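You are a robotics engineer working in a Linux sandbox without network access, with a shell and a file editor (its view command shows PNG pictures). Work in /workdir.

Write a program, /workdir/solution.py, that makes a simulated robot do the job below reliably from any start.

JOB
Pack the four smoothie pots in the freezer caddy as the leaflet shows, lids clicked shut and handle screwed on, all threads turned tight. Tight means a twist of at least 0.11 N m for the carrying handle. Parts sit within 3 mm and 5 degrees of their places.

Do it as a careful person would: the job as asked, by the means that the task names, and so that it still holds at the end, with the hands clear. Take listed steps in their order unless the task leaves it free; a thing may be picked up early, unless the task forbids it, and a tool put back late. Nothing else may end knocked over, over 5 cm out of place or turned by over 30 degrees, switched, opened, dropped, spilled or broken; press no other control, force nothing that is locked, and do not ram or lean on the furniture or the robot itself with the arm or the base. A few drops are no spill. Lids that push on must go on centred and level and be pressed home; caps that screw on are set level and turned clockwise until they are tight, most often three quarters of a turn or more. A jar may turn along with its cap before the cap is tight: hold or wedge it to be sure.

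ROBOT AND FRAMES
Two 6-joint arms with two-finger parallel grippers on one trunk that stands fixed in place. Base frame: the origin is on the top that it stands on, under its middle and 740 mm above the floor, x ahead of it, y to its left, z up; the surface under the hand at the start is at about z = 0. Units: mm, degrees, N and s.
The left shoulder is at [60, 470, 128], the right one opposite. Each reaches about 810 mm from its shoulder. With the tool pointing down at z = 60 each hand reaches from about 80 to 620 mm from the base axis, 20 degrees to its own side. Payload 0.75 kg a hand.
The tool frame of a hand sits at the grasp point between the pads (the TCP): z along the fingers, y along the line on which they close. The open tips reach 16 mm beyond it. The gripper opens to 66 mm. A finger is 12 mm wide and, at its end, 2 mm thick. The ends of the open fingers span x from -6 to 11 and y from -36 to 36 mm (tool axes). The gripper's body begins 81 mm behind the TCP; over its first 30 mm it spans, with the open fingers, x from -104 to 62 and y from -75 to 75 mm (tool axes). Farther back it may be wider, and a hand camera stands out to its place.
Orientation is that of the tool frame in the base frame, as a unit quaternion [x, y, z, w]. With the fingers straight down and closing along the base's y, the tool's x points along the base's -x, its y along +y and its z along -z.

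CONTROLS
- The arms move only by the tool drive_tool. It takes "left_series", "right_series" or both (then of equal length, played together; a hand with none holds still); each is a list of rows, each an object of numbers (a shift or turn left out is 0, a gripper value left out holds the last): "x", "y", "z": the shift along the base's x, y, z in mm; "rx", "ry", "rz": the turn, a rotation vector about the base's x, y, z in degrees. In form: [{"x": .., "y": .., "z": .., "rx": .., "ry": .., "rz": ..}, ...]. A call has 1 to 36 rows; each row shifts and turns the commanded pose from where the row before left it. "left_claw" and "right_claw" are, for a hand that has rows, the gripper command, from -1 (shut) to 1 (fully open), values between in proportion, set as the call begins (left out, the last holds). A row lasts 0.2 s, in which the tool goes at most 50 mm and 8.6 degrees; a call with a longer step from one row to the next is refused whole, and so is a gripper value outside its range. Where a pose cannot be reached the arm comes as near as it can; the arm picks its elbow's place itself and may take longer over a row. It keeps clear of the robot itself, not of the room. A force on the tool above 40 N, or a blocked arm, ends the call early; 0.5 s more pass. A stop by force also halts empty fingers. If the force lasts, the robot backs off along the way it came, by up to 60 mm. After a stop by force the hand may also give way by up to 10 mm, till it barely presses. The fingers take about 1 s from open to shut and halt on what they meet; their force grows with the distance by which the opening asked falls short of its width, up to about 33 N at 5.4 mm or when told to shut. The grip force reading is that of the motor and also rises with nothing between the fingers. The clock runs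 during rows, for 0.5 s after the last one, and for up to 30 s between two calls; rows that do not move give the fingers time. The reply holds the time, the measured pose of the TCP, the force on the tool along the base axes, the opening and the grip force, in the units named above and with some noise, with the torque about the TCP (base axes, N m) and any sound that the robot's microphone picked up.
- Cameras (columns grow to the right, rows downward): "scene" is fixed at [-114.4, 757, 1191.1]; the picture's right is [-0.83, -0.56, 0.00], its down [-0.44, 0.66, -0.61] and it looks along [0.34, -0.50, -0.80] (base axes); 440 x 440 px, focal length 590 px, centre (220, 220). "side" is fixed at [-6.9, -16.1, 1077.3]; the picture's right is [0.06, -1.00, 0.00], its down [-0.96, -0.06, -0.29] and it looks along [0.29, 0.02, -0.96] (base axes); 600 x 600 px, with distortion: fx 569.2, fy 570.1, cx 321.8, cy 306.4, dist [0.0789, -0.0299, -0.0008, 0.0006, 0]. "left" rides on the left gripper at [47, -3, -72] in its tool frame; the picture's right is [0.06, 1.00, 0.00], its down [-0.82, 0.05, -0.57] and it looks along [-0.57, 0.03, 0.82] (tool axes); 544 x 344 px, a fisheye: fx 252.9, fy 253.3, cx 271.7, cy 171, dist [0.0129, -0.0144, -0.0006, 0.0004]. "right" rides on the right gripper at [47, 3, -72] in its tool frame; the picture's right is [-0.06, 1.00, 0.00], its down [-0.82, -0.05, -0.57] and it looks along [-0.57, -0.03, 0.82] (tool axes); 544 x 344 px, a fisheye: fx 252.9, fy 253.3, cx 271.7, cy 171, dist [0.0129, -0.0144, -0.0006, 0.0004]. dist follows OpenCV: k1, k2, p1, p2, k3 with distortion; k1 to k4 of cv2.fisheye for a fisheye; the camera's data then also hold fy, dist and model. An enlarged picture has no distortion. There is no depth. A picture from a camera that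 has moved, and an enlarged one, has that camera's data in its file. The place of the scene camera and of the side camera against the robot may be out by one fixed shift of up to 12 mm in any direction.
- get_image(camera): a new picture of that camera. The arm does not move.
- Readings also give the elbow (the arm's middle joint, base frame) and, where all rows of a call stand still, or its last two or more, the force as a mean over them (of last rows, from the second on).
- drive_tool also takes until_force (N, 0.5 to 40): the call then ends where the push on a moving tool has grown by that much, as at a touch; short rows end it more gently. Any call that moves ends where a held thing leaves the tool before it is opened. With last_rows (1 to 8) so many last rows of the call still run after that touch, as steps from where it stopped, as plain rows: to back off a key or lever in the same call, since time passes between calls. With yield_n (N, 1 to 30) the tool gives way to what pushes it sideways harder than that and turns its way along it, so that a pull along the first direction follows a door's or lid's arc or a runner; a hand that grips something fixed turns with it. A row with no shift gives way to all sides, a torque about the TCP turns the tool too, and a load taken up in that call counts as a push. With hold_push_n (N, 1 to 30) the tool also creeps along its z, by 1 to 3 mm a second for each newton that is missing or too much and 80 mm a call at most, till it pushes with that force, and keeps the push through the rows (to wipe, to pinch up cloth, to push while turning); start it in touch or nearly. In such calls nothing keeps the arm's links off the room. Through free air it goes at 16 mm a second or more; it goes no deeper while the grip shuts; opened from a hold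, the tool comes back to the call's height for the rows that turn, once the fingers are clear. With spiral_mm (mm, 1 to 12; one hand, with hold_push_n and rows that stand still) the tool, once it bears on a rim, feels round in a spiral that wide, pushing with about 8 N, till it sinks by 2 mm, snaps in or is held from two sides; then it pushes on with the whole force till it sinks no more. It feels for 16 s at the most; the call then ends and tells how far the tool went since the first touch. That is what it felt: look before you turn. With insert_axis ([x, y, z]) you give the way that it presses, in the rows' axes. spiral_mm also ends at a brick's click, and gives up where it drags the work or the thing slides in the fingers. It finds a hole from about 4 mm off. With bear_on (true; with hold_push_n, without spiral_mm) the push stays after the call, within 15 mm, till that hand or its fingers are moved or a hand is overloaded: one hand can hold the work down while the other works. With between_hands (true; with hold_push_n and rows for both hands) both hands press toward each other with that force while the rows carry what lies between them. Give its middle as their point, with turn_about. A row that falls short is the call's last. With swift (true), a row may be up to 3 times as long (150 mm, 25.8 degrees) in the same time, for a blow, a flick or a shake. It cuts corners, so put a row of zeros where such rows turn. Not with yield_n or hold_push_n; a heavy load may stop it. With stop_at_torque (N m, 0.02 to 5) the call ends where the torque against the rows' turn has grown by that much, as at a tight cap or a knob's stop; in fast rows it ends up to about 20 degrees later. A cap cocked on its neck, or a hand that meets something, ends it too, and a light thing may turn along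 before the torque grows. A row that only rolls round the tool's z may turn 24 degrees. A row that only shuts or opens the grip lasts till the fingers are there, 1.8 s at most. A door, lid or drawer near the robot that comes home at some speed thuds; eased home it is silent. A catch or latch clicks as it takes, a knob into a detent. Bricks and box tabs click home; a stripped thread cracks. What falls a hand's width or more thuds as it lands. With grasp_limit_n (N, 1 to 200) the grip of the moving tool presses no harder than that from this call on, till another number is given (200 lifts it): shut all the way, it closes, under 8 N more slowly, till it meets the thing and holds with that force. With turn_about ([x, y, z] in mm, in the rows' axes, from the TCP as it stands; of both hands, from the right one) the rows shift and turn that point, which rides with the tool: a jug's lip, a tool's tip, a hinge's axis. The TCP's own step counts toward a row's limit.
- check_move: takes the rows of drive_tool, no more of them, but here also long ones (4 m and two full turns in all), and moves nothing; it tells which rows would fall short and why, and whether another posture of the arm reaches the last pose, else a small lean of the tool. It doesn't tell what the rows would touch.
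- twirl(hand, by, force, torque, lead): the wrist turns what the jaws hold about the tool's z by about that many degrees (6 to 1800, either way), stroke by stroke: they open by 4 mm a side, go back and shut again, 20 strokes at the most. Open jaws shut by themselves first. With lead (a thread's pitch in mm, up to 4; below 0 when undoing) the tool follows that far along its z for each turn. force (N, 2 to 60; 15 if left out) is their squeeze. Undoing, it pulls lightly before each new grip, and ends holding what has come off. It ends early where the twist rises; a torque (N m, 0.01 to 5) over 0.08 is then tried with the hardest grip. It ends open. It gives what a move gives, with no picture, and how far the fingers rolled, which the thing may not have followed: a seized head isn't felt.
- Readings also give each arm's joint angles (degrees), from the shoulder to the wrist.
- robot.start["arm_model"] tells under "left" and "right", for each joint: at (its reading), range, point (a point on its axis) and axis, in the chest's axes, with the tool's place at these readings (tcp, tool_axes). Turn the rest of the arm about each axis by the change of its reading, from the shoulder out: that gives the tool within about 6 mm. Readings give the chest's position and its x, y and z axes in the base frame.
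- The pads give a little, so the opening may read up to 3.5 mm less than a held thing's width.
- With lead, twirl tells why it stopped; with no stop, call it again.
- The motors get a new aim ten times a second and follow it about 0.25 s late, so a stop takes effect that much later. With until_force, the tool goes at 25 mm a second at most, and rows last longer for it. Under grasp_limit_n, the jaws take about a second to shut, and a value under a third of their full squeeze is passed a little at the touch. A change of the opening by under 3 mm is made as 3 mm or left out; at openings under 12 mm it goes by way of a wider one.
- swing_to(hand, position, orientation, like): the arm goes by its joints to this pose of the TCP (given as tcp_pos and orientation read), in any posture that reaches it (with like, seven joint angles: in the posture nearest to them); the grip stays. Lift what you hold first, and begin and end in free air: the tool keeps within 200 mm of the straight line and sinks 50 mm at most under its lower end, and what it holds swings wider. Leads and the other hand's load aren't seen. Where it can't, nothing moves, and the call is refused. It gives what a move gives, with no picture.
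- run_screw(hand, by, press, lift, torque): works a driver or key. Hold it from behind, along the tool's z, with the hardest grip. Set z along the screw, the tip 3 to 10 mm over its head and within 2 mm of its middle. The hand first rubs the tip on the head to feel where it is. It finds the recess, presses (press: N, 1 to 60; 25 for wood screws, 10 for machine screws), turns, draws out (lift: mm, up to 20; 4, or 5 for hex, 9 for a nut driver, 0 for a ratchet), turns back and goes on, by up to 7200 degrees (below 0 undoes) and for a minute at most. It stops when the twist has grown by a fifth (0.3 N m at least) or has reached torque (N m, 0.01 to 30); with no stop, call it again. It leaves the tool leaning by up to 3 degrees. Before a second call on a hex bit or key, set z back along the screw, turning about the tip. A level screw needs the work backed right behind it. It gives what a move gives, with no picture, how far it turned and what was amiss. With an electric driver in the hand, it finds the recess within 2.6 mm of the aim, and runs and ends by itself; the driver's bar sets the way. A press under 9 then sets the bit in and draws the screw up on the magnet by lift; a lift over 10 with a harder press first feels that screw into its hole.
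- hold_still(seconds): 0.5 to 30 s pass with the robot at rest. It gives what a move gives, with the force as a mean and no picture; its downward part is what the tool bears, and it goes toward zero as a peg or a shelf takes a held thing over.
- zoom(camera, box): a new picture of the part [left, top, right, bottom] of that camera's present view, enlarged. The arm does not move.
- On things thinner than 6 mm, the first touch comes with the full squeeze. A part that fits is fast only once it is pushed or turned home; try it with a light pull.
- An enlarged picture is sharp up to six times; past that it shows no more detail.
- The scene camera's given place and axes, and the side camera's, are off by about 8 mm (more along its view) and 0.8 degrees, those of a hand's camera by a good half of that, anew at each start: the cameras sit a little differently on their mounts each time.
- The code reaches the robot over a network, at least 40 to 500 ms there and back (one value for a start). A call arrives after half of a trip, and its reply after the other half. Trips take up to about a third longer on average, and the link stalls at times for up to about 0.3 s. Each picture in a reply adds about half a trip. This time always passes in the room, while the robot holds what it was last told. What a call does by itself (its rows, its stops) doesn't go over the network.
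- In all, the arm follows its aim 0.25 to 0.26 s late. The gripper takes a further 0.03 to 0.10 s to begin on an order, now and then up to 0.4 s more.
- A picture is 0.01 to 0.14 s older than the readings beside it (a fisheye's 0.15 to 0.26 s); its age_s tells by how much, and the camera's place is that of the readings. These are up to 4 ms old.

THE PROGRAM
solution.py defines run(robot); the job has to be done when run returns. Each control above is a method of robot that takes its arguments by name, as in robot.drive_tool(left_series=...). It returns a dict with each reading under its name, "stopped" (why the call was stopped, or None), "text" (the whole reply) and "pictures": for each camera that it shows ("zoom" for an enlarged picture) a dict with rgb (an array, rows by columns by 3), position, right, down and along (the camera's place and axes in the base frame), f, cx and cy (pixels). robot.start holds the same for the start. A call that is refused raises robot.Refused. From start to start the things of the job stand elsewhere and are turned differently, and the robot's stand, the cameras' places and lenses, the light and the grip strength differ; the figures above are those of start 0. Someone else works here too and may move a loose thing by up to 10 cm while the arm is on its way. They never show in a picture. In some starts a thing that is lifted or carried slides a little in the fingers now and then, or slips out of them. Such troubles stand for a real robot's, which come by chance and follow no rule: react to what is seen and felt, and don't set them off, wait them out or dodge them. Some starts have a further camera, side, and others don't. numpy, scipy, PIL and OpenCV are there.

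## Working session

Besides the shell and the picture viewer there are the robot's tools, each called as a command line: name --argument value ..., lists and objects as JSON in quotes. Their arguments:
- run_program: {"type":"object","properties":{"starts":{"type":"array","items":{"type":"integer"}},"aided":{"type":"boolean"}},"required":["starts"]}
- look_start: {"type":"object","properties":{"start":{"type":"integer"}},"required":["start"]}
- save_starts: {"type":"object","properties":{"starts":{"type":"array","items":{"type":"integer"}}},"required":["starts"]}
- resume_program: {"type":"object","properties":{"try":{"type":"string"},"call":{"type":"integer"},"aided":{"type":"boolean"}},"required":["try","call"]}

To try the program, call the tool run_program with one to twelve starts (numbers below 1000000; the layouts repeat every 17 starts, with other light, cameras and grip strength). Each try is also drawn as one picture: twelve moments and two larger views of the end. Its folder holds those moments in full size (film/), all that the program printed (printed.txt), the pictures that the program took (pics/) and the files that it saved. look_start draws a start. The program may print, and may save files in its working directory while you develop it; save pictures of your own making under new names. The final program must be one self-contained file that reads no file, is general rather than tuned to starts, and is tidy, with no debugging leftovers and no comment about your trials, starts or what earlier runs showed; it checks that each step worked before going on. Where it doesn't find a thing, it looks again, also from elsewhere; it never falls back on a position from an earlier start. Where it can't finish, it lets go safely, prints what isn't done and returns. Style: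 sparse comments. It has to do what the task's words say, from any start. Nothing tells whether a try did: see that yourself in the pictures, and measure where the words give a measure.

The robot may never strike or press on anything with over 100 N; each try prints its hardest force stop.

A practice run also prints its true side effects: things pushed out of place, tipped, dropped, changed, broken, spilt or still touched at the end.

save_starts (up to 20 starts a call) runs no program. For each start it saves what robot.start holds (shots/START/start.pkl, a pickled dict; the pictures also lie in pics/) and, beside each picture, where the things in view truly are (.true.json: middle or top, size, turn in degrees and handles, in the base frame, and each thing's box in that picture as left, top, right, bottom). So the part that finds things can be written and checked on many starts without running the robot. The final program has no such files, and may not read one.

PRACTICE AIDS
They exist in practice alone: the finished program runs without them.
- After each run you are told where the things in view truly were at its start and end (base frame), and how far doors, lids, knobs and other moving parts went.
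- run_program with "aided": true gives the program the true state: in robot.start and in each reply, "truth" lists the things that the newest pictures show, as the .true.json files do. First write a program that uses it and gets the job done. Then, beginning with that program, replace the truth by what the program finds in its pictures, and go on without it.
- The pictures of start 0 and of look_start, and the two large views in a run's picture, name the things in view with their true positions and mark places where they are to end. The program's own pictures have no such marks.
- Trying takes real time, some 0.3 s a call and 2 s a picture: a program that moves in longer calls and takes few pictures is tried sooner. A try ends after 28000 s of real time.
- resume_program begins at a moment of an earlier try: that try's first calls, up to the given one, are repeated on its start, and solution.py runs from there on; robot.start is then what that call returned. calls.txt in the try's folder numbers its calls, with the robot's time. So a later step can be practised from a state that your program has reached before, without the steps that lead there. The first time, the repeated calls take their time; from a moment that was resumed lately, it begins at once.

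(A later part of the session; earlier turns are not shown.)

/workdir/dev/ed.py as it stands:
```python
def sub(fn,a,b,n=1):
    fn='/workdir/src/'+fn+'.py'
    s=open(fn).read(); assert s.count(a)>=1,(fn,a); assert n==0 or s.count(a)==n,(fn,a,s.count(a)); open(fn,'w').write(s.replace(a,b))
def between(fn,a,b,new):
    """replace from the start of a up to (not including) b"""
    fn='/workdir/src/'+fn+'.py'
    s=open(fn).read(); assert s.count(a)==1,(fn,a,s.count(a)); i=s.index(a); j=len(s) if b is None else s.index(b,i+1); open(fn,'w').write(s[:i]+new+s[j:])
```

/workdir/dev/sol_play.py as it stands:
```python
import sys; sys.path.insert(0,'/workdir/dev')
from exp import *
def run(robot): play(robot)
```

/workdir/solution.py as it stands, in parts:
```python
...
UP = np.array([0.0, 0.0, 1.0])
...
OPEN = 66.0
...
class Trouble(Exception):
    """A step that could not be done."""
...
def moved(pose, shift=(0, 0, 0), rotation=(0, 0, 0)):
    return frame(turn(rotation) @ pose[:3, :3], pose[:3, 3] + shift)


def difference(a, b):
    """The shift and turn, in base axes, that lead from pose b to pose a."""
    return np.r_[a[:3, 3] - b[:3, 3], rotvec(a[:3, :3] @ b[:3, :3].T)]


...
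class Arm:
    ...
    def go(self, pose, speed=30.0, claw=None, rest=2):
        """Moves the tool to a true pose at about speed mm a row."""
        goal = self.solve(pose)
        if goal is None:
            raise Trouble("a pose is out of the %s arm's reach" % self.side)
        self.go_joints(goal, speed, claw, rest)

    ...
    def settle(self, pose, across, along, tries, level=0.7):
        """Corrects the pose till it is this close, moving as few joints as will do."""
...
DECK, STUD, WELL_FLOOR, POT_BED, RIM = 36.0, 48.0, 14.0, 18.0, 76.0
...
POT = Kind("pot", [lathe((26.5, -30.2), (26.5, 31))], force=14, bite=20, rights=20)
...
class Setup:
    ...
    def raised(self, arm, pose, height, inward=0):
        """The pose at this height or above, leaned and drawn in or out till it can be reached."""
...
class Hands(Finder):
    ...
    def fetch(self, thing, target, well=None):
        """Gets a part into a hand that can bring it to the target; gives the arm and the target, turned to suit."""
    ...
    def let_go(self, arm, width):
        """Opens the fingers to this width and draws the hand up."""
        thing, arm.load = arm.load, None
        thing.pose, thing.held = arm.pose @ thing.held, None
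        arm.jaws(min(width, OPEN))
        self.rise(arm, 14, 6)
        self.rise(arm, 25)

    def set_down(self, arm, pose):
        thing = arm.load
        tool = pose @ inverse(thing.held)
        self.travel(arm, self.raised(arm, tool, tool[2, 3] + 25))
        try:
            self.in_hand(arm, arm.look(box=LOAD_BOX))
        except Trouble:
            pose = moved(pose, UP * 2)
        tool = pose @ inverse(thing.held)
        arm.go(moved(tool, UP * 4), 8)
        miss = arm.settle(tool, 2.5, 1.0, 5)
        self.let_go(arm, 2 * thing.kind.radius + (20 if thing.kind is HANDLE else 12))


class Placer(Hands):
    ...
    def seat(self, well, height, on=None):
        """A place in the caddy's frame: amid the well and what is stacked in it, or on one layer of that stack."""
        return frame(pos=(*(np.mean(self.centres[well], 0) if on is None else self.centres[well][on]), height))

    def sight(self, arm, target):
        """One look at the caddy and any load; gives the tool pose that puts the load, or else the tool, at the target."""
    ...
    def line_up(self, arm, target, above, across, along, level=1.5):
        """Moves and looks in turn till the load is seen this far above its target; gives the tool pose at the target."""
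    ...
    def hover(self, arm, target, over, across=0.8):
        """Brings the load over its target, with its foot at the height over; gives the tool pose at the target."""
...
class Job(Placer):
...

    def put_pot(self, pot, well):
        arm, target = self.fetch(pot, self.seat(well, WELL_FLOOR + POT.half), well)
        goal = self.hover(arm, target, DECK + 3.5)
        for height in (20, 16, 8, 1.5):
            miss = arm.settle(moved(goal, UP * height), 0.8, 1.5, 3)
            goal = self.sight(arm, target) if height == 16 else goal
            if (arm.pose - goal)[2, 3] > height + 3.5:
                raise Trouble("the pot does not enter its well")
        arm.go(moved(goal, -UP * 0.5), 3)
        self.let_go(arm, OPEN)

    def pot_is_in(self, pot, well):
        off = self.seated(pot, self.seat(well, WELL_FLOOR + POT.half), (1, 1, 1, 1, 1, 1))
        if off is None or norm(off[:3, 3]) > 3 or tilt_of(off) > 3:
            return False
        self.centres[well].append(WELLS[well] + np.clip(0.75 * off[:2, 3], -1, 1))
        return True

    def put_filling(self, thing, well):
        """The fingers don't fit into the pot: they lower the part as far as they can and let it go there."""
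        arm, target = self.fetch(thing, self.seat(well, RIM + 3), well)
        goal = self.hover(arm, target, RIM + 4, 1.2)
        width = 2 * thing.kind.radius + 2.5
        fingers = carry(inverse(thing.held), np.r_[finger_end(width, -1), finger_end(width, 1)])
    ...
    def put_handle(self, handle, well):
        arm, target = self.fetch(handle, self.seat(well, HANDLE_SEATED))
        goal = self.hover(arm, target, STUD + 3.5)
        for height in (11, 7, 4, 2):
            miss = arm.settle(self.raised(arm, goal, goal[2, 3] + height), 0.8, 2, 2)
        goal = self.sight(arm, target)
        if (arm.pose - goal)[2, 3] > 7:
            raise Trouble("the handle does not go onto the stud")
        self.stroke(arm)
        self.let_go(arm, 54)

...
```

```bash
cd /workdir && for s in 4 5; do sed -n '/STEP 22/,$p' runs/032_start$s/out.txt | grep -v "in hand\|inspect\|lined\|above" | cut -c1-190 | tail -42; done; ls runs/032_start4
```

```text
1050   reference 0.81 [-0.01  0.05  0.03 -0.39  0.91  0.42] #195
1058   set down [-0.31  1.55  0.47  0.68  0.54 -0.94] [  4.6   46.31  64.51 -15.2  115.9  159.8 ]
1068 plan handle direct 2.099773842078956 ('left', 0) relay inf False
1075   gripped [ 0.47 -0.66  0.   -0.19 -0.29  0.12] w 34.3 [ -3.4   11.54 100.5    1.2   70.28   1.  ]
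1076   reference 0.57 [-0.28 -0.09 -0.1   0.75  0.01 -0.01] #200
1081   caddy 115 132 [ 0.29 -0.29 -0.18 -0.13  0.04 -0.03]
1081   load at [ 0.61  0.79 58.88]
1086   caddy 110 120 [-0.55  0.01 -0.23 -0.1   0.1  -0.01]
1086   load at [ 0.26  0.05 17.13]
1087   handle down 11 [ 0.21 -0.23  1.31 -0.18 -0.02 -0.03] [-6.   9.8 -7.4]
1088   handle down 7 [ 0.01 -0.06  1.03 -0.57 -0.27 -0.04] [-1.   0.7 -3. ]
1088   handle down 4 [ 0.01 -0.06 -1.97 -0.57 -0.27 -0.04] [-1.   0.7 -3. ]
1090   handle down 2 [ 0.    0.08 -3.08 -0.35 -0.13 -0.03] [ 1.5 -1.6  0.4]
1091   caddy 107 117 [ 0.18 -0.21 -0.23 -0.07  0.06  0.  ]
1091   load at [-0.1   0.14  5.45]
1094   stroke True [  56.68   41.73   43.23    0.79   97.31 -149.8 ] 0.06 [-5.6  8.2 -0.2] 136.70874175012395
1100   caddy 188 216 [ 0.39  0.57 -0.37  0.15  0.08  0.02]
1100   seated handle 0.58 [0.07 0.09 2.63] tilt 0.2 yaw -0.0 left 0 #204
1100 === STEP 23 handle turned tight t=1929 real 1563
1104   caddy 109 119 [-1.08 -0.62 -0.29 -0.02  0.12  0.01]
1104   handle 0.53 [ 0.01 -0.18 88.79] #205
1115   stroke True [  56.47   40.82   45.3     1.49   95.79 -149.6 ] 0.07 [-12.5  18.2  -0.4] 134.46680272842633
1120   caddy 98 106 [ 0.14 -0.08 -0.1  -0.05  0.11  0.  ]
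1120   handle 0.55 [-0.06 -0.12 88.15] #206
1132   stroke True [  56.6    40.17   46.39    1.1    94.6  -149.3 ] 0.05 [-13.   19.1  -0.4] 134.91941364085022
1137   caddy 99 109 [ 0.09  0.09 -0.21 -0.01  0.11  0.  ]
1137   handle 0.54 [ 0.1  -0.35 86.85] #207
1145   stroke True [  56.81   41.58   44.28    0.5    96.39 -149.1 ] 0.03 [-4.   4.8  2.8] 132.61844925639056
1150   caddy 93 101 [-0.01  0.1  -0.16 -0.01  0.12 -0.01]
1150   handle 0.56 [ 0.08 -0.18 85.95] #208
1155    text drive_tool ['stopped in row 9 (left hand): the torque grew by the amount asked; the commanded pose is now the measured one']
1155   stroke False [ 56.8   40.76  45.49   1.1   95.31 117.9 ] -0.17 [ 2.1 -4.4  2.3] 134.00564896257015
1156   tighten 117.5000050996186 0.18 34.3
1157   tighten 115.20000125476716 0.21 34.3
1158   tighten 113.60000423201174 0.21 34.3
1159   tighten 111.50000462088768 0.28 34.3
1160   tighten 109.60000592850633 0.25 34.3
1161   tighten 107.69998881303012 0.26 34.3
1162   tighten 105.49998863991668 0.28 34.3
1168   caddy 187 195 [ 0.9   0.43 -0.35  0.13  0.07 -0.03]
1168   seated handle 0.61 [ 0.01  0.08 -0.18] tilt 0.1 yaw -0.0 left 0 #209
1173 end []
 841   gripped [ 0.06  0.09 -0.56  0.16  0.19  0.22] w 12.9 [ 48.6   19.87 110.96  -8.8   83.19 -12.9 ]
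 842   reference 0.84 [-0.02 -0.06  0.01 -0.66  0.92  0.74] #169
 849   set down [ 0.21  0.47 -0.29 -0.02  0.36  0.42] [ 10.47  46.18  65.49 -16.12 113.   159.1 ]
 858 plan handle direct -0.7679287482573043 ('left', 0) relay inf False
 867   gripped [ 0.3   0.21 -0.48 -0.14 -0.33  0.32] w 34.4 [  1.87  11.48 100.61   1.78  68.01   0.2 ]
 868   reference 0.56 [-0.67  0.08 -0.26 -0.17 -0.13  0.01] #174
 872   caddy 137 150 [-0.44 -0.15  0.29 -0.11  0.06 -0.03]
 872   load at [-0.97 -0.01 58.69]
 874   caddy 110 121 [ 0.19 -0.1   0.16 -0.2   0.02  0.02]
 874   load at [-0.16  0.27 16.43]
 875   handle down 11 [-0.13  0.62  0.73 -0.22 -0.11 -0.17] [ 0.2  0.  -2.9]
 876   handle down 7 [ 0.08  0.61  0.01 -0.17 -0.1  -0.05] [-0.7  2.9 -3.8]
 878   handle down 4 [ 0.1   0.47 -0.36 -0.61 -0.24 -0.05] [-3.2  7.  -4.8]
 880   handle down 2 [ 0.01  0.55 -2.22 -0.38 -0.08 -0.01] [-2.6  7.7 -4.2]
 881   caddy 101 108 [-0.07  0.17  0.03 -0.23  0.02 -0.01]
 881   load at [0.12 0.55 4.28]
 884   stroke True [  71.64   26.72   69.44    1.41   84.12 -149.3 ] 0.06 [  2.6 -10.8  14. ] 137.18492638152551
 890   caddy 193 226 [-0.1  -0.52  0.24 -0.03  0.06 -0.02]
 890   seated handle 0.62 [-0.09  0.19  2.82] tilt 0.2 yaw 0.0 left 0 #178
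 890 === STEP 23 handle turned tight t=1541 real 1336
 894   caddy 112 118 [ 0.33  0.32 -0.24  0.01 -0.1  -0.01]
 894   handle 0.58 [ 0.    0.21 88.91] #179
 903   stroke True [  71.61   26.71   69.42    1.5    84.22 -149.8 ] 0.07 [-2.9 10.2  0.9] 137.3413304751597
 908   caddy 113 119 [-0.06 -0.05 -0.14 -0.01 -0.15  0.01]
 908   handle 0.5 [ 0.05  0.03 87.58] #180
 915   stroke True [  71.6   27.    69.3    1.5   84.3 -149.6] 0.11 [-4.1 12.2  0.5] 135.4285818452731
 920   caddy 112 117 [ 0.28  0.04 -0.28 -0.02 -0.11 -0.  ]
 920   handle 0.58 [ 0.1   0.17 86.81] #181
 931   stroke True [  71.51   26.49   70.29    1.81   83.4  -149.9 ] 0.09 [-2.5  4.8  5.2] 134.6523518853929
 936   caddy 110 118 [-0.11  0.41 -0.15 -0.   -0.11  0.  ]
 936   handle 0.59 [-0.05  0.   85.74] #182
 941    text drive_tool ['stopped in row 10 (left hand): the torque grew by the amount asked; the commanded pose is now the measured one']
 941   stroke False [ 71.59  26.4   70.51   1.7   83.01 112.1 ] -0.18 [-2.3 10.5 -0.6] 134.21811716838874
 942   tighten 111.99999846040858 0.22 34.4
 943   tighten 109.80000170701153 0.2 34.4
 944   tighten 107.89999713957026 0.21 34.4
 945   tighten 105.79999750092992 0.28 34.4
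 946   tighten 104.0000016952837 0.17 34.4
 947   tighten 102.10000130896097 0.28 34.4
 953   caddy 193 205 [-0.45 -0.2  -0.01 -0.02  0.03 -0.  ]
 953   seated handle 0.65 [0.03 0.01 0.02] tilt 0.1 yaw 0.0 left 0 #183
 958 end []
calls.txt
end.pkl
film
film.png
out.txt
pics
printed.txt
s00.pkl
s01.pkl
s02.pkl
s03.pkl
s04.pkl
s05.pkl
s06.pkl
s07.pkl
s08.pkl
s09.pkl
s10.pkl
s11.pkl
s12.pkl
s13.pkl
s14.pkl
s15.pkl
s16.pkl
s17.pkl
s18.pkl
s19.pkl
s20.pkl
s21.pkl
s22.pkl
s23.pkl
solution.py
trace.txt
v
```

```bash
cd /workdir && cp -r src src_bak2 && python - <<'EOF'
import sys; sys.path.insert(0,'dev')
from ed import *
between('k_job','    def put_pot(self','    def pot_is_in','''    def put_pot(self, pot, well):
        arm, target = self.fetch(pot, self.seat(well, WELL_FLOOR + POT.half), well)
        goal = self.hover(arm, target, DECK + 3)
        for _ in range(4):
            for height in (19, 14):
                arm.settle(moved(goal, UP * height), 0.8, 1.5, 3)
            height = (arm.pose - self.sight(arm, target))[2, 3]
            log("  pot down", height, difference(goal, arm.pose))  #dev
            if height < 17.5:
                break
            arm.go(self.raised(arm, goal, goal[2, 3] + 27), 4)
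            goal = self.line_up(arm, target, 25, 0.6, 1.5)
        else:
            raise Trouble("the pot does not enter its well")
        # From here on the well guides the pot.
        goal = moved(arm.pose, -UP * height)
        for height in (8, 1.5):
            arm.settle(moved(goal, UP * height), 1.2, 1.5, 2)
            log("  pot down", height, difference(goal, arm.pose))  #dev
        arm.go(moved(goal, -UP * 0.5), 3)
        self.let_go(arm, OPEN)

''')
sub('k_job','''            miss = arm.settle(self.raised(arm, goal, goal[2, 3] + height), 0.8, 2, 2)
            log("  handle down", height, miss, arm.force)  #dev''','''            arm.settle(self.raised(arm, goal, goal[2, 3] + height), 0.8, 2, 2)
            log("  handle down", height, difference(goal, arm.pose), arm.force)  #dev''')
sub('i_hands','''        miss = arm.settle(tool, 2.5, 1.0, 5)
        log("  set down", miss, arm.q)  #dev''','''        arm.settle(tool, 2.5, 1.0, 5)
        log("  set down", difference(tool, arm.pose), arm.q)  #dev''')
EOF
cp dev/sol_play.py solution.py
```

```text
(no output)
```

run_program --starts '[6,9,14,15]' --aided true

```text
start 6: the program ran to its end; ended at 1717 s after 1005 calls; force stops 0; side effects: pots handle is still touched; picture: runs/033_start6/film.png
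truly, at the start (base frame, mm): freezer caddy middle [354.0, -44.0, 24.0], turned -84.0 degrees; freezer pot middle [473.0, 164.0, 39.0], turned -91.0 degrees; frozen spinach block middle [224.0, -384.0, 17.0], turned -98.0 degrees; banana chunk middle [499.0, -345.0, 14.0], turned -91.0 degrees; freezer pot middle [264.0, 215.0, 39.0], turned 143.0 degrees; frozen carrot block middle [404.0, -386.0, 19.0], turned 50.0 degrees; mango cube middle [200.0, -221.0, 11.0], turned -136.0 degrees; freezer pot middle [350.0, 220.0, 39.0], turned -90.0 degrees; frozen raspberry block middle [274.0, -264.0, 19.0], turned -44.0 degrees; hulled strawberry middle [297.0, -354.0, 22.0], turned -23.0 degrees; freezer pot middle [374.0, 116.0, 39.0], turned 51.0 degrees; frozen blueberry block middle [477.0, -417.0, 16.0], turned 68.0 degrees; kiwi chunk middle [371.0, -301.0, 17.0], turned 21.0 degrees; pot lid middle [350.0, 310.0, 14.0], turned -90.0 degrees; pot lid middle [253.0, 399.0, 6.0], turned -144.0 degrees; pot lid middle [134.0, 179.0, 6.0], turned 79.0 degrees
truly, at the end (base frame, mm): freezer caddy middle [354.0, -44.0, 24.0], turned -84.0 degrees; freezer pot middle [402.0, -83.0, 45.0], turned -110.0 degrees; frozen spinach block middle [392.0, 5.0, 29.0], turned -26.0 degrees; banana chunk middle [392.0, 3.0, 52.0], turned -80.0 degrees; freezer pot middle [305.0, -4.0, 45.0], turned 152.0 degrees; frozen carrot block middle [402.0, -83.0, 29.0], turned 85.0 degrees; mango cube middle [402.0, -85.0, 51.0], turned -174.0 degrees; freezer pot middle [315.0, -93.0, 45.0], turned -71.0 degrees; frozen raspberry block middle [305.0, -4.0, 29.0], turned -26.0 degrees; hulled strawberry middle [306.0, -4.0, 54.0], turned 15.0 degrees; freezer pot middle [392.0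, 5.0, 45.0], turned 45.0 degrees; frozen blueberry block middle [315.0, -92.0, 29.0], turned 125.0 degrees; kiwi chunk middle [314.0, -91.0, 49.0], turned 48.0 degrees; pot lid middle [305.0, -4.0, 75.0], turned -163.0 degrees; pot lid middle [315.0, -93.0, 75.0], turned 35.0 degrees; pot lid middle [402.0, -83.0, 75.0], turned 42.0 degrees

start 9: the program ran to its end; ended at 1713 s after 972 calls; force stops 0; side effects: none; picture: runs/033_start9/film.png
truly, at the start (base frame, mm): freezer caddy middle [208.0, 11.0, 24.0], turned -179.0 degrees; freezer pot middle [434.0, 281.0, 39.0], turned -136.0 degrees; frozen spinach block middle [230.0, -299.0, 19.0], turned -15.0 degrees; banana chunk middle [385.0, -224.0, 20.0], turned -121.0 degrees; freezer pot middle [390.0, 180.0, 39.0], turned -90.0 degrees; frozen carrot block middle [398.0, -110.0, 16.0], turned -13.0 degrees; mango cube middle [155.0, -175.0, 11.0], turned -49.0 degrees; freezer pot middle [300.0, 270.0, 39.0], turned -90.0 degrees; frozen raspberry block middle [290.0, -231.0, 19.0], turned 109.0 degrees; hulled strawberry middle [317.0, -399.0, 10.0], turned -159.0 degrees; freezer pot middle [300.0, 180.0, 39.0], turned -90.0 degrees; frozen blueberry block middle [300.0, -139.0, 19.0], turned -141.0 degrees; kiwi chunk middle [211.0, -199.0, 17.0], turned -76.0 degrees; pot lid middle [325.0, 379.0, 14.0], turned -4.0 degrees; pot lid middle [47.0, 318.0, 6.0], turned 146.0 degrees; pot lid middle [210.0, 270.0, 14.0], turned -90.0 degrees
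truly, at the end (base frame, mm): freezer caddy middle [208.0, 11.0, 24.0], turned -179.0 degrees; freezer pot middle [164.0, 54.0, 45.0], turned 54.0 degrees; frozen spinach block middle [253.0, -33.0, 29.0], turned 7.0 degrees; banana chunk middle [252.0, -32.0, 52.0], turned -111.0 degrees; freezer pot middle [165.0, -33.0, 45.0], turned -66.0 degrees; frozen carrot block middle [164.0, -34.0, 29.0], turned -69.0 degrees; mango cube middle [165.0, -33.0, 51.0], turned -89.0 degrees; freezer pot middle [252.0, 55.0, 45.0], turned -162.0 degrees; frozen raspberry block middle [252.0, 55.0, 29.0], turned 134.0 degrees; hulled strawberry middle [252.0, 57.0, 54.0], turned 142.0 degrees; freezer pot middle [252.0, -33.0, 45.0], turned -108.0 degrees; frozen blueberry block middle [164.0, 53.0, 29.0], turned -116.0 degrees; kiwi chunk middle [164.0, 54.0, 49.0], turned -56.0 degrees; pot lid middle [325.0, 379.0, 14.0], turned -4.0 degrees; pot lid middle [47.0, 318.0, 6.0], turned 146.0 degrees; pot lid middle [210.0, 270.0, 14.0], turned -90.0 degrees

start 14: the program ran to its end; ended at 1403 s after 852 calls; force stops 0; side effects: none; picture: runs/033_start14/film.png
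truly, at the start (base frame, mm): freezer caddy middle [355.0, 6.0, 24.0], turned -91.0 degrees; freezer pot middle [457.0, 264.0, 39.0], turned 138.0 degrees; frozen spinach block middle [286.0, -353.0, 19.0], turned -104.0 degrees; banana chunk middle [433.0, -182.0, 20.0], turned -60.0 degrees; freezer pot middle [440.0, 180.0, 39.0], turned -90.0 degrees; frozen carrot block middle [329.0, -219.0, 19.0], turned 13.0 degrees; mango cube middle [275.0, -165.0, 19.0], turned -90.0 degrees; freezer pot middle [353.0, 255.0, 39.0], turned -61.0 degrees; frozen raspberry block middle [233.0, -237.0, 19.0], turned 134.0 degrees; hulled strawberry middle [482.0, -352.0, 17.0], turned -161.0 degrees; freezer pot middle [344.0, 166.0, 39.0], turned 129.0 degrees; frozen blueberry block middle [386.0, -336.0, 19.0], turned -86.0 degrees; kiwi chunk middle [317.0, -274.0, 17.0], turned -6.0 degrees; pot lid middle [361.0, 408.0, 14.0], turned -100.0 degrees; pot lid middle [229.0, 417.0, 11.0], turned -110.0 degrees; pot lid middle [232.0, 294.0, 14.0], turned 104.0 degrees
truly, at the end (base frame, mm): freezer caddy middle [355.0, 6.0, 24.0], turned -91.0 degrees; freezer pot middle [311.0, -37.0, 45.0], turned 102.0 degrees; frozen spinach block middle [399.0, 49.0, 29.0], turned -33.0 degrees; banana chunk middle [399.0, 49.0, 52.0], turned -41.0 degrees; freezer pot middle [398.0, -39.0, 45.0], turned -68.0 degrees; frozen carrot block middle [399.0, -39.0, 29.0], turned 23.0 degrees; mango cube middle [401.0, -38.0, 51.0], turned -180.0 degrees; freezer pot middle [312.0, 51.0, 45.0], turned -65.0 degrees; frozen raspberry block middle [311.0, 51.0, 29.0], turned 144.0 degrees; freezer pot middle [399.0, 50.0, 45.0], turned 130.0 degrees; frozen blueberry block middle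 [311.0, -38.0, 29.0], turned -47.0 degrees; kiwi chunk middle [310.0, -37.0, 49.0], turned 16.0 degrees; pot lid middle [312.0, 51.0, 75.0], turned -142.0 degrees; pot lid middle [229.0, 417.0, 11.0], turned -110.0 degrees; pot lid middle [398.0, -39.0, 75.0], turned 94.0 degrees; pot lid middle [399.0, 50.0, 75.0], turned -86.0 degrees

start 15: the program ran to its end; ended at 2249 s after 1047 calls; force stops 0; side effects: none; picture: runs/033_start15/film.png
truly, at the start (base frame, mm): freezer caddy middle [296.0, 1.0, 24.0], turned -88.0 degrees; freezer pot middle [449.0, 276.0, 36.0], turned -130.0 degrees; frozen spinach block middle [300.0, -240.0, 19.0], turned -90.0 degrees; banana chunk middle [201.0, -345.0, 20.0], turned 28.0 degrees; freezer pot middle [378.0, 167.0, 39.0], turned -151.0 degrees; frozen carrot block middle [403.0, -153.0, 19.0], turned 44.0 degrees; mango cube middle [165.0, -169.0, 15.0], turned -149.0 degrees; freezer pot middle [329.0, 280.0, 39.0], turned -117.0 degrees; frozen raspberry block middle [172.0, -222.0, 17.0], turned 40.0 degrees; hulled strawberry middle [399.0, -262.0, 22.0], turned -16.0 degrees; freezer pot middle [300.0, 180.0, 39.0], turned -90.0 degrees; frozen blueberry block middle [364.0, -366.0, 17.0], turned -172.0 degrees; kiwi chunk middle [282.0, -177.0, 17.0], turned 109.0 degrees; pot lid middle [221.0, 408.0, 14.0], turned 125.0 degrees; pot lid middle [1.0, 325.0, 6.0], turned 124.0 degrees; pot lid middle [103.0, 253.0, 6.0], turned -165.0 degrees
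truly, at the end (base frame, mm): freezer caddy middle [296.0, 1.0, 24.0], turned -88.0 degrees; freezer pot middle [254.0, -44.0, 45.0], turned -102.0 degrees; frozen spinach block middle [338.0, 47.0, 29.0], turned -74.0 degrees; banana chunk middle [339.0, 48.0, 52.0], turned 51.0 degrees; freezer pot middle [338.0, 46.0, 45.0], turned -171.0 degrees; frozen carrot block middle [341.0, -41.0, 29.0], turned 18.0 degrees; mango cube middle [341.0, -41.0, 51.0], turned -178.0 degrees; freezer pot middle [250.0, 44.0, 45.0], turned -127.0 degrees; frozen raspberry block middle [250.0, 44.0, 29.0], turned -144.0 degrees; hulled strawberry middle [249.0, 44.0, 54.0], turned 24.0 degrees; freezer pot middle [342.0, -40.0, 45.0], turned -100.0 degrees; frozen blueberry block middle [254.0, -44.0, 29.0], turned -89.0 degrees; kiwi chunk middle [255.0, -44.0, 49.0], turned 127.0 degrees; pot lid middle [250.0, 44.0, 75.0], turned 77.0 degrees; pot lid middle [254.0, -44.0, 75.0], turned 169.0 degrees; pot lid middle [342.0, -40.0, 75.0], turned -146.0 degrees
```

```bash
cd /workdir; for s in 6 9; do echo "### $s"; grep -n "TROUBLE\|FAILED\|Error\|Trouble\|^ *[0-9]* end\|SLID\|search" runs/033_start$s/out.txt | cut -c1-200; done
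```

```text
### 6
92: 225 TROUBLE the left arm was stopped: stopped in row 6 (left hand): the held thing left the tool; the commanded pose is now the measured one
134: 315 TROUBLE the right arm was stopped: stopped in row 3 (right hand): the held thing left the tool; the commanded pose is now the measured one
293: 590 TROUBLE the right arm was stopped: stopped in row 4 (right hand): the held thing left the tool; the commanded pose is now the measured one
422: 826   SLID [ 0.29 -0.69 -3.74  1.11  0.94 -0.04]
423: 826   SLID [ 0.28 -0.69 -3.66  0.76  1.02  0.1 ]
470: 909 TROUBLE the handle does not go onto the stud
494: 955 TROUBLE the handle does not go onto the stud
495: 957 TROUBLE there is no free way for the right arm
496: 959 TROUBLE there is no free way for the right arm
523:1003 TROUBLE the handle does not go onto the stud
524:1005 TROUBLE there is no free way for the right arm
525:1005 FAILED Traceback (most recent call last):
541:    raise Trouble("there is no free way for the %s arm" % arm.side)
542:core.Trouble: there is no free way for the right arm
544:1005 end []
### 9
61: 166 search pot False [(array([380., 235.]), 1.1), (array([178., 137.]), 0.44), (array([278., 323.]), 0.42), (array([162., 301.]), 0.38)]
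336: 600 TROUBLE the left arm was stopped: stopped in row 13 (left hand): the held thing left the tool; the commanded pose is now the measured one
341: 616 search lid False [(array([ 356., -143.]), 0.15), (array([ 304., -193.]), 0.08), (array([ 386., -189.]), 0.06), (array([198., 155.]), 0.05)]
345: 667 search lid True [(array([262., 378.]), 0.12), (array([190., 328.]), 0.11), (array([396., 358.]), 0.08), (array([ 634., -290.]), 0.08)]
349: 673 TROUBLE the lid was not found
354: 690 search lid False [(array([ 356., -143.]), 0.13), (array([ 330., -193.]), 0.08), (array([ 382., -193.]), 0.06), (array([ 296., -153.]), 0.06)]
358: 741 search lid True [(array([192., 328.]), 0.12), (array([262., 366.]), 0.11), (array([ 634., -284.]), 0.08), (array([398., 356.]), 0.08)]
362: 748 TROUBLE the lid was not found
367: 766 search lid False [(array([ 358., -143.]), 0.13), (array([ 308., -193.]), 0.08), (array([ 380., -191.]), 0.07), (array([192., 155.]), 0.06)]
371: 817 search lid True [(array([204., 328.]), 0.11), (array([262., 366.]), 0.1), (array([ 634., -282.]), 0.08), (array([396., 358.]), 0.07)]
375: 824 TROUBLE the lid was not found
380: 841 search lid False [(array([ 356., -143.]), 0.15), (array([ 302., -193.]), 0.08), (array([ 394., -179.]), 0.06), (array([190., 153.]), 0.05)]
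384: 892 search lid True [(array([190., 328.]), 0.12), (array([262., 378.]), 0.12), (array([396., 358.]), 0.08), (array([ 632., -290.]), 0.08)]
388: 898 TROUBLE the lid was not found
393: 915 search lid False [(array([ 356., -143.]), 0.13), (array([ 324., -193.]), 0.08), (array([ 382., -189.]), 0.06), (array([ 292., -153.]), 0.06)]
397: 966 search lid True [(array([192., 328.]), 0.12), (array([262., 366.]), 0.1), (array([396., 358.]), 0.08), (array([ 634., -290.]), 0.08)]
401: 972 TROUBLE the lid was not found
402: 972 FAILED Traceback (most recent call last):
417:    self.search(thing)
419:  File "/tmp/core_7726.py", line 1306, in search
420:    raise Trouble("the %s was not found" % kind.name)
421:core.Trouble: the lid was not found
423: 972 end []
```

```bash
cd /workdir && for s in 14 15; do echo "### $s"; grep -n "TROUBLE\|FAILED\|Error\|Trouble\|^ *[0-9]* end\|SLID\|search" runs/033_start$s/out.txt | cut -c1-200; done
```

```text
### 14
194: 384   SLID [ 0.42  0.74 -0.92 -0.   -0.    0.  ]
258: 496   SLID [ 0.19  0.1  -2.81 -0.   -0.   -0.  ]
259: 496   SLID [ 0.55  0.63 -3.59  0.   -0.   -0.  ]
451: 832 TROUBLE swing_to was refused: it found no way there; nothing moved
452: 836 TROUBLE swing_to was refused: it found no way there; nothing moved
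453: 840 TROUBLE swing_to was refused: it found no way there; nothing moved
454: 844 TROUBLE swing_to was refused: it found no way there; nothing moved
455: 848 TROUBLE swing_to was refused: it found no way there; nothing moved
456: 852 TROUBLE swing_to was refused: it found no way there; nothing moved
457: 852 FAILED Traceback (most recent call last):
491:    raise Trouble("%s was refused: %s" % (control, refusal)) from None
492:core.Trouble: swing_to was refused: it found no way there; nothing moved
494: 852 end []
### 15
316: 577 TROUBLE the right arm was stopped: stopped in row 1 (right hand): the held thing left the tool; the commanded pose is now the measured one
571:1047 end []
```

```bash
cd /workdir && sed -n '/STEP 22/,$p' runs/033_start6/out.txt | cut -c1-210 | grep -v "^  File\|^    "
```

```text
 844 === STEP 22 handle on the stud t=1442 real 1183
 847   inspect handle 0.81 [441.66 346.99  19.15] tilt 79.7 #164
 849   inspect handle 0.77 [441.41 347.92  20.91] tilt 77.6 #165
 849 plan handle direct inf False relay 5.273412985131512 ('left', -48, array([105.,  70.,  50.]), np.float64(0.00011459665254114654))
 852   above 0.88 [-0.93  0.36  0.71 -0.01  0.03  0.16] #166
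 861   gripped [ 0.27  0.    0.62 -0.42 -0.44  1.46] w 12.9 [ 26.    10.26 123.69 -41.6   33.81  77.3 ]
 862   reference 0.71 [ 1.16  0.3   0.54  0.01 -1.13 -0.02] #167
 867   in hand 0.66 w 12.9 [1.8  0.13 0.76 0.16 0.66 0.12] #168
 873   set down [ 0.27 -1.25 -2.14 -0.25  0.11 -0.31] [ 59.11  16.38 119.91  60.8   59.01  55.9 ]
 880   inspect handle 0.38 [107.03  73.14  49.68] tilt 0.1 #169
 882   inspect handle 0.55 [106.75  72.72  48.29] tilt 0.3 #170
 882 plan handle direct 1.2469002799271522 ('right', 0) relay inf False
 885   above 0.58 [ 1.67  3.15 -0.84  0.09  0.08  0.06] #171
 891   gripped [ 0.19 -0.77 -0.26  0.16 -0.16  0.05] w 34.5 [85.99 43.   48.79  0.5  85.69 18.9 ]
 892   reference 0.42 [-1.4   0.05 -0.52  0.08  0.35 -0.01] #172
 896   in hand 0.37 w 34.5 [-0.18 -0.11 -0.05 -0.22  0.53  0.03] #173
 896   caddy 127 140 [ 0.54 -0.08 -0.27  0.25 -0.2  -0.06]
 896   load at [-0.7   1.78 55.64]
 899   in hand 0.36 w 34.5 [-0.13 -0.07 -0.04 -0.44  0.42  0.03] #174
 899   caddy 107 111 [-0.47  0.12 -0.15  0.23 -0.19  0.04]
 899   load at [ 0.82  0.59 16.01]
 901   in hand 0.37 w 34.5 [-0.18 -0.08 -0.05 -0.55  0.48  0.02] #175
 901   caddy 107 116 [ 0.3  -0.11  0.02  0.25 -0.24  0.  ]
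 901   load at [ 0.32 -0.01 16.05]
 901   lined up [-0.38  0.4   0.03 -0.02 -0.52  0.01] [56.09 32.3  57.46  0.01 87.69 -0.82]
 903   handle down 11 [-0.   -0.26 -9.86  0.68 -0.52 -0.2 ] [-7.6 -9.6 -7.5]
 904   handle down 7 [ 0.07 -0.47 -8.4  -0.35  0.09 -0.28] [ 9.6 15.8  7. ]
 906   handle down 4 [ 0.48  0.55 -9.25 -0.13  0.05 -0.29] [-4.3 -5.7 -1.2]
 908   handle down 2 [ 0.13 -0.42 -8.45 -0.32  0.07 -0.38] [-1.9 -2.4  0.8]
 909   in hand 0.37 w 34.5 [0.19 0.08 0.09 0.25 1.04 0.03] #176
 909   caddy 104 111 [-0.08  0.2  -0.22  0.26 -0.2   0.01]
 909   load at [-0.16 -0.18  8.71]
 909 TROUBLE the handle does not go onto the stud
 915   in hand 0.43 w 34.5 [0.18 0.01 0.08 0.02 1.11 0.01] #177
 917   set down [ 0.07 -0.97 -0.23  0.2   0.09 -0.16] [86.2  41.92 50.8  -0.1  84.08 18.9 ]
 923   caddy 240 251 [-0.21 -0.57  0.05 -0.02  0.08 -0.03]
 926   inspect handle 0.5 [106.97  72.74  50.14] tilt 0.1 #178
 928   inspect handle 0.61 [106.65  72.26  48.52] tilt 0.3 #179
 928 plan handle direct 1.2145248726766593 ('right', 0) relay inf False
 931   above 0.51 [ 1.64  2.93 -0.51  0.22  0.03  0.01] #180
 936   gripped [ 0.88 -0.02  0.08  0.29 -0.11 -0.01] w 34.5 [86.08 42.44 49.62  0.29 85.39 18.9 ]
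 937   reference 0.41 [-1.2   0.01 -0.47  0.02  0.69  0.01] #181
 941   in hand 0.38 w 34.5 [-0.35 -0.05 -0.13  0.13  1.14 -0.01] #182
 941   caddy 116 142 [ 0.32  0.52 -0.21  0.15 -0.12 -0.02]
 941   load at [ 1.2  -0.28 62.17]
 946   in hand 0.37 w 34.5 [-0.35  0.05 -0.13  0.21  1.08 -0.01] #183
 946   caddy 108 112 [-0.21 -0.03 -0.35  0.22 -0.21  0.04]
 946   load at [-0.83 -0.08 16.56]
 946   lined up [ 0.05 -0.58 -0.46 -0.2  -0.19 -0.11] [55.89 31.31 59.03  0.63 86.27 -1.14]
 948   handle down 11 [  0.02   0.36 -12.6    0.18  -0.81  -0.09] [4.2 7.  2.1]
 950   handle down 7 [ 0.19  0.   -8.54 -0.52 -0.43 -0.04] [ -9.8 -12.6  -5.8]
 952   handle down 4 [ 0.04 -0.32 -8.23 -0.52 -0.43 -0.05] [6.5 9.  6.4]
 954   handle down 2 [ 0.19 -0.57 -8.32 -0.88 -0.14 -0.07] [-0.4 -0.2  4.1]
 955   in hand 0.39 w 34.5 [-0.06 -0.02 -0.    0.4   1.83 -0.03] #184
 955   caddy 107 109 [-0.04  0.02 -0.35  0.21 -0.18 -0.02]
 955   load at [-0.7  -0.08  8.32]
 955 TROUBLE the handle does not go onto the stud
 957 TROUBLE there is no free way for the right arm
 959 TROUBLE there is no free way for the right arm
 964   in hand 0.43 w 34.5 [ 0.25 -0.1   0.1  -0.07  1.37  0.03] #185
 966   set down [ 0.21 -0.61  0.67  0.41  0.06 -0.24] [86.35 41.23 52.01 -0.28 83.49 19.  ]
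 972   caddy 241 249 [ 0.08 -0.42 -0.2   0.02  0.04  0.01]
 975   inspect handle 0.61 [107.01  70.82  50.27] tilt 0.1 #186
 977   inspect handle 0.65 [106.77  70.46  48.48] tilt 0.4 #187
 977 plan handle direct 1.1654814788626942 ('right', 0) relay inf False
 980   above 0.49 [ 1.48  2.6  -0.59  0.28  0.02  0.02] #188
 985   gripped [ 0.54 -0.04  0.01  0.27 -0.01  0.29] w 34.5 [86.11 41.73 50.99  0.2  84.58 19.3 ]
 986   reference 0.46 [-0.55 -0.12 -0.21 -0.3  -0.29  0.03] #189
 990   in hand 0.44 w 34.5 [ 0.03 -0.08  0.01 -0.11 -0.33 -0.01] #190
 990   caddy 122 142 [ 0.17  0.28 -0.26  0.18 -0.13 -0.03]
 990   load at [ 1.37  0.63 59.23]
 992   in hand 0.39 w 34.5 [-0.29  0.   -0.11  0.18  0.08  0.03] #191
 992   caddy 108 123 [-0.05  0.07 -0.05  0.23 -0.2   0.03]
 992   load at [ 0.62  0.52 15.19]
 995   in hand 0.38 w 34.5 [-0.23 -0.02 -0.09  0.22  0.03  0.01] #192
 995   caddy 107 122 [-0.21  0.03 -0.    0.21 -0.17 -0.  ]
 995   load at [ 0.57 -0.42 16.22]
 995   lined up [-0.    0.03 -0.16  0.76 -0.5  -0.08] [55.97 33.5  55.38  0.36 89.68 -0.97]
 996   handle down 11 [ 0.01 -0.5  -9.02  0.2  -0.15 -0.1 ] [ 1.5  1.8 -2.2]
 998   handle down 7 [ 0.38  0.08 -9.32  0.43 -0.21 -0.14] [-2.9 -5.6 -2.4]
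1000   handle down 4 [ 0.03 -0.64 -9.15 -0.17  0.21 -0.03] [ 6.8 10.4  8.7]
1002   handle down 2 [ 0.54 -0.27 -9.07 -0.65  0.59 -0.05] [ 0.2 -1.1  4. ]
1003   in hand 0.4 w 34.5 [ 0.25  0.01  0.1   0.39  1.65 -0.  ] #193
1003   caddy 103 110 [-0.09  0.09 -0.38  0.23 -0.21  0.01]
1003   load at [-0.24 -0.01  9.35]
1003 TROUBLE the handle does not go onto the stud
1005 TROUBLE there is no free way for the right arm
1005 FAILED Traceback (most recent call last):
core.Trouble: there is no free way for the right arm

1005 end []
```

View /workdir/runs/033_start6/film.png

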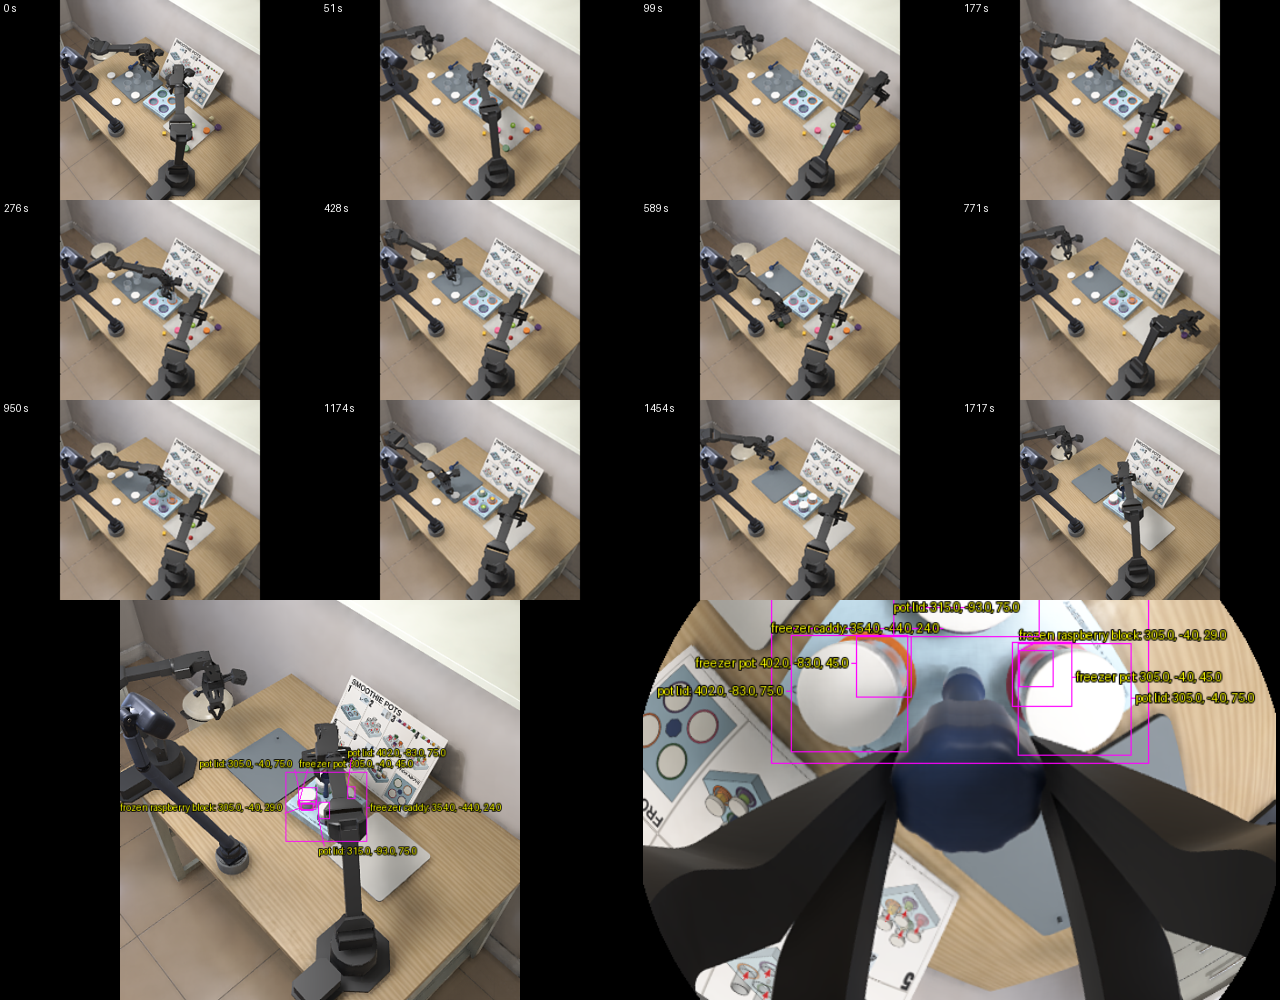

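```bash
cd /workdir && cat dev/off.py | head -60; python - <<'EOF'
import cv2,numpy as np
ims=[cv2.resize(cv2.imread('runs/033_start6/v/%03d.jpg'%i),(500,500)) for i in (170,171,172,175,176,193)]
cv2.imwrite('/tmp/m.png',np.vstack([np.hstack(ims[:3]),np.hstack(ims[3:])]))
EOF
```

```text
import sys,os
sys.path.insert(0,'/workdir/dev'); os.makedirs('/tmp/off',exist_ok=True); os.chdir('/tmp/off')
from exp import *
class Fake:
    start=None; Refused=Exception
def st(run,name='end'):
    d=rd(run)
    return restore(Fake(),d+'/'+name+'.pkl')[0]
C.log=lambda *a,view=None,truth=None:print(*a)
def getv(run,n):
    d=rd(run)
    k,p,v=pickle.load(open(d+'/v/%03d.pkl'%n,'rb')); v['data']['rgb']=cv2.imread(d+'/v/%03d.png'%n)[...,::-1].copy()
    return k and KINDS[k],p,dv(C,v)
def lines(run): return open(rd(run)+'/out.txt').read().split('\n')
def show(run,ns,cols=4,scale=.5,out='/tmp/m.png'):
    d=rd(run)
    ims=[]
    for n in ns:
        im=cv2.imread(d+'/v/%03d.jpg'%n); s=int(640*scale); im=cv2.resize(im,(s,s*im.shape[0]//im.shape[1]),interpolation=cv2.INTER_AREA)
        c=np.zeros((s,s,3),np.uint8); c[:im.shape[0]]=im[:s]; cv2.putText(c,str(n),(2,14),0,.5,(0,255,255)); ims.append(c)
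    ims+=[ims[0]*0]*(-len(ims)%cols)
    cv2.imwrite(out,np.vstack([np.hstack(ims[i:i+cols]) for i in range(0,len(ims),cols)]))
def rd(run):
    if isinstance(run,tuple): return '/workdir/runs/%03d_start%d'%run
    return glob.glob('/workdir/runs/%03d_*'%run)[0]
def showm(items,cols=4,scale=.5,out='/tmp/m.png',ext='jpg'):
    ims=[]; s=int(640*scale)
    for run,n in items:
        im=cv2.imread(rd(run)+'/v/%03d.%s'%(n,ext)); im=cv2.resize(im,(s,s*im.shape[0]//im.shape[1]),interpolation=cv2.INTER_AREA)
        c=np.zeros((s,s,3),np.uint8); c[:im.shape[0]]=im[:s]; cv2.putText(c,'%s #%d'%(run,n),(2,14),0,.5,(0,255,255)); ims.append(c)
    ims+=[ims[0]*0]*(-len(ims)%cols)
    cv2.imwrite(out,np.vstack([np.hstack(ims[i:i+cols]) for i in range(0,len(ims),cols)]))
```

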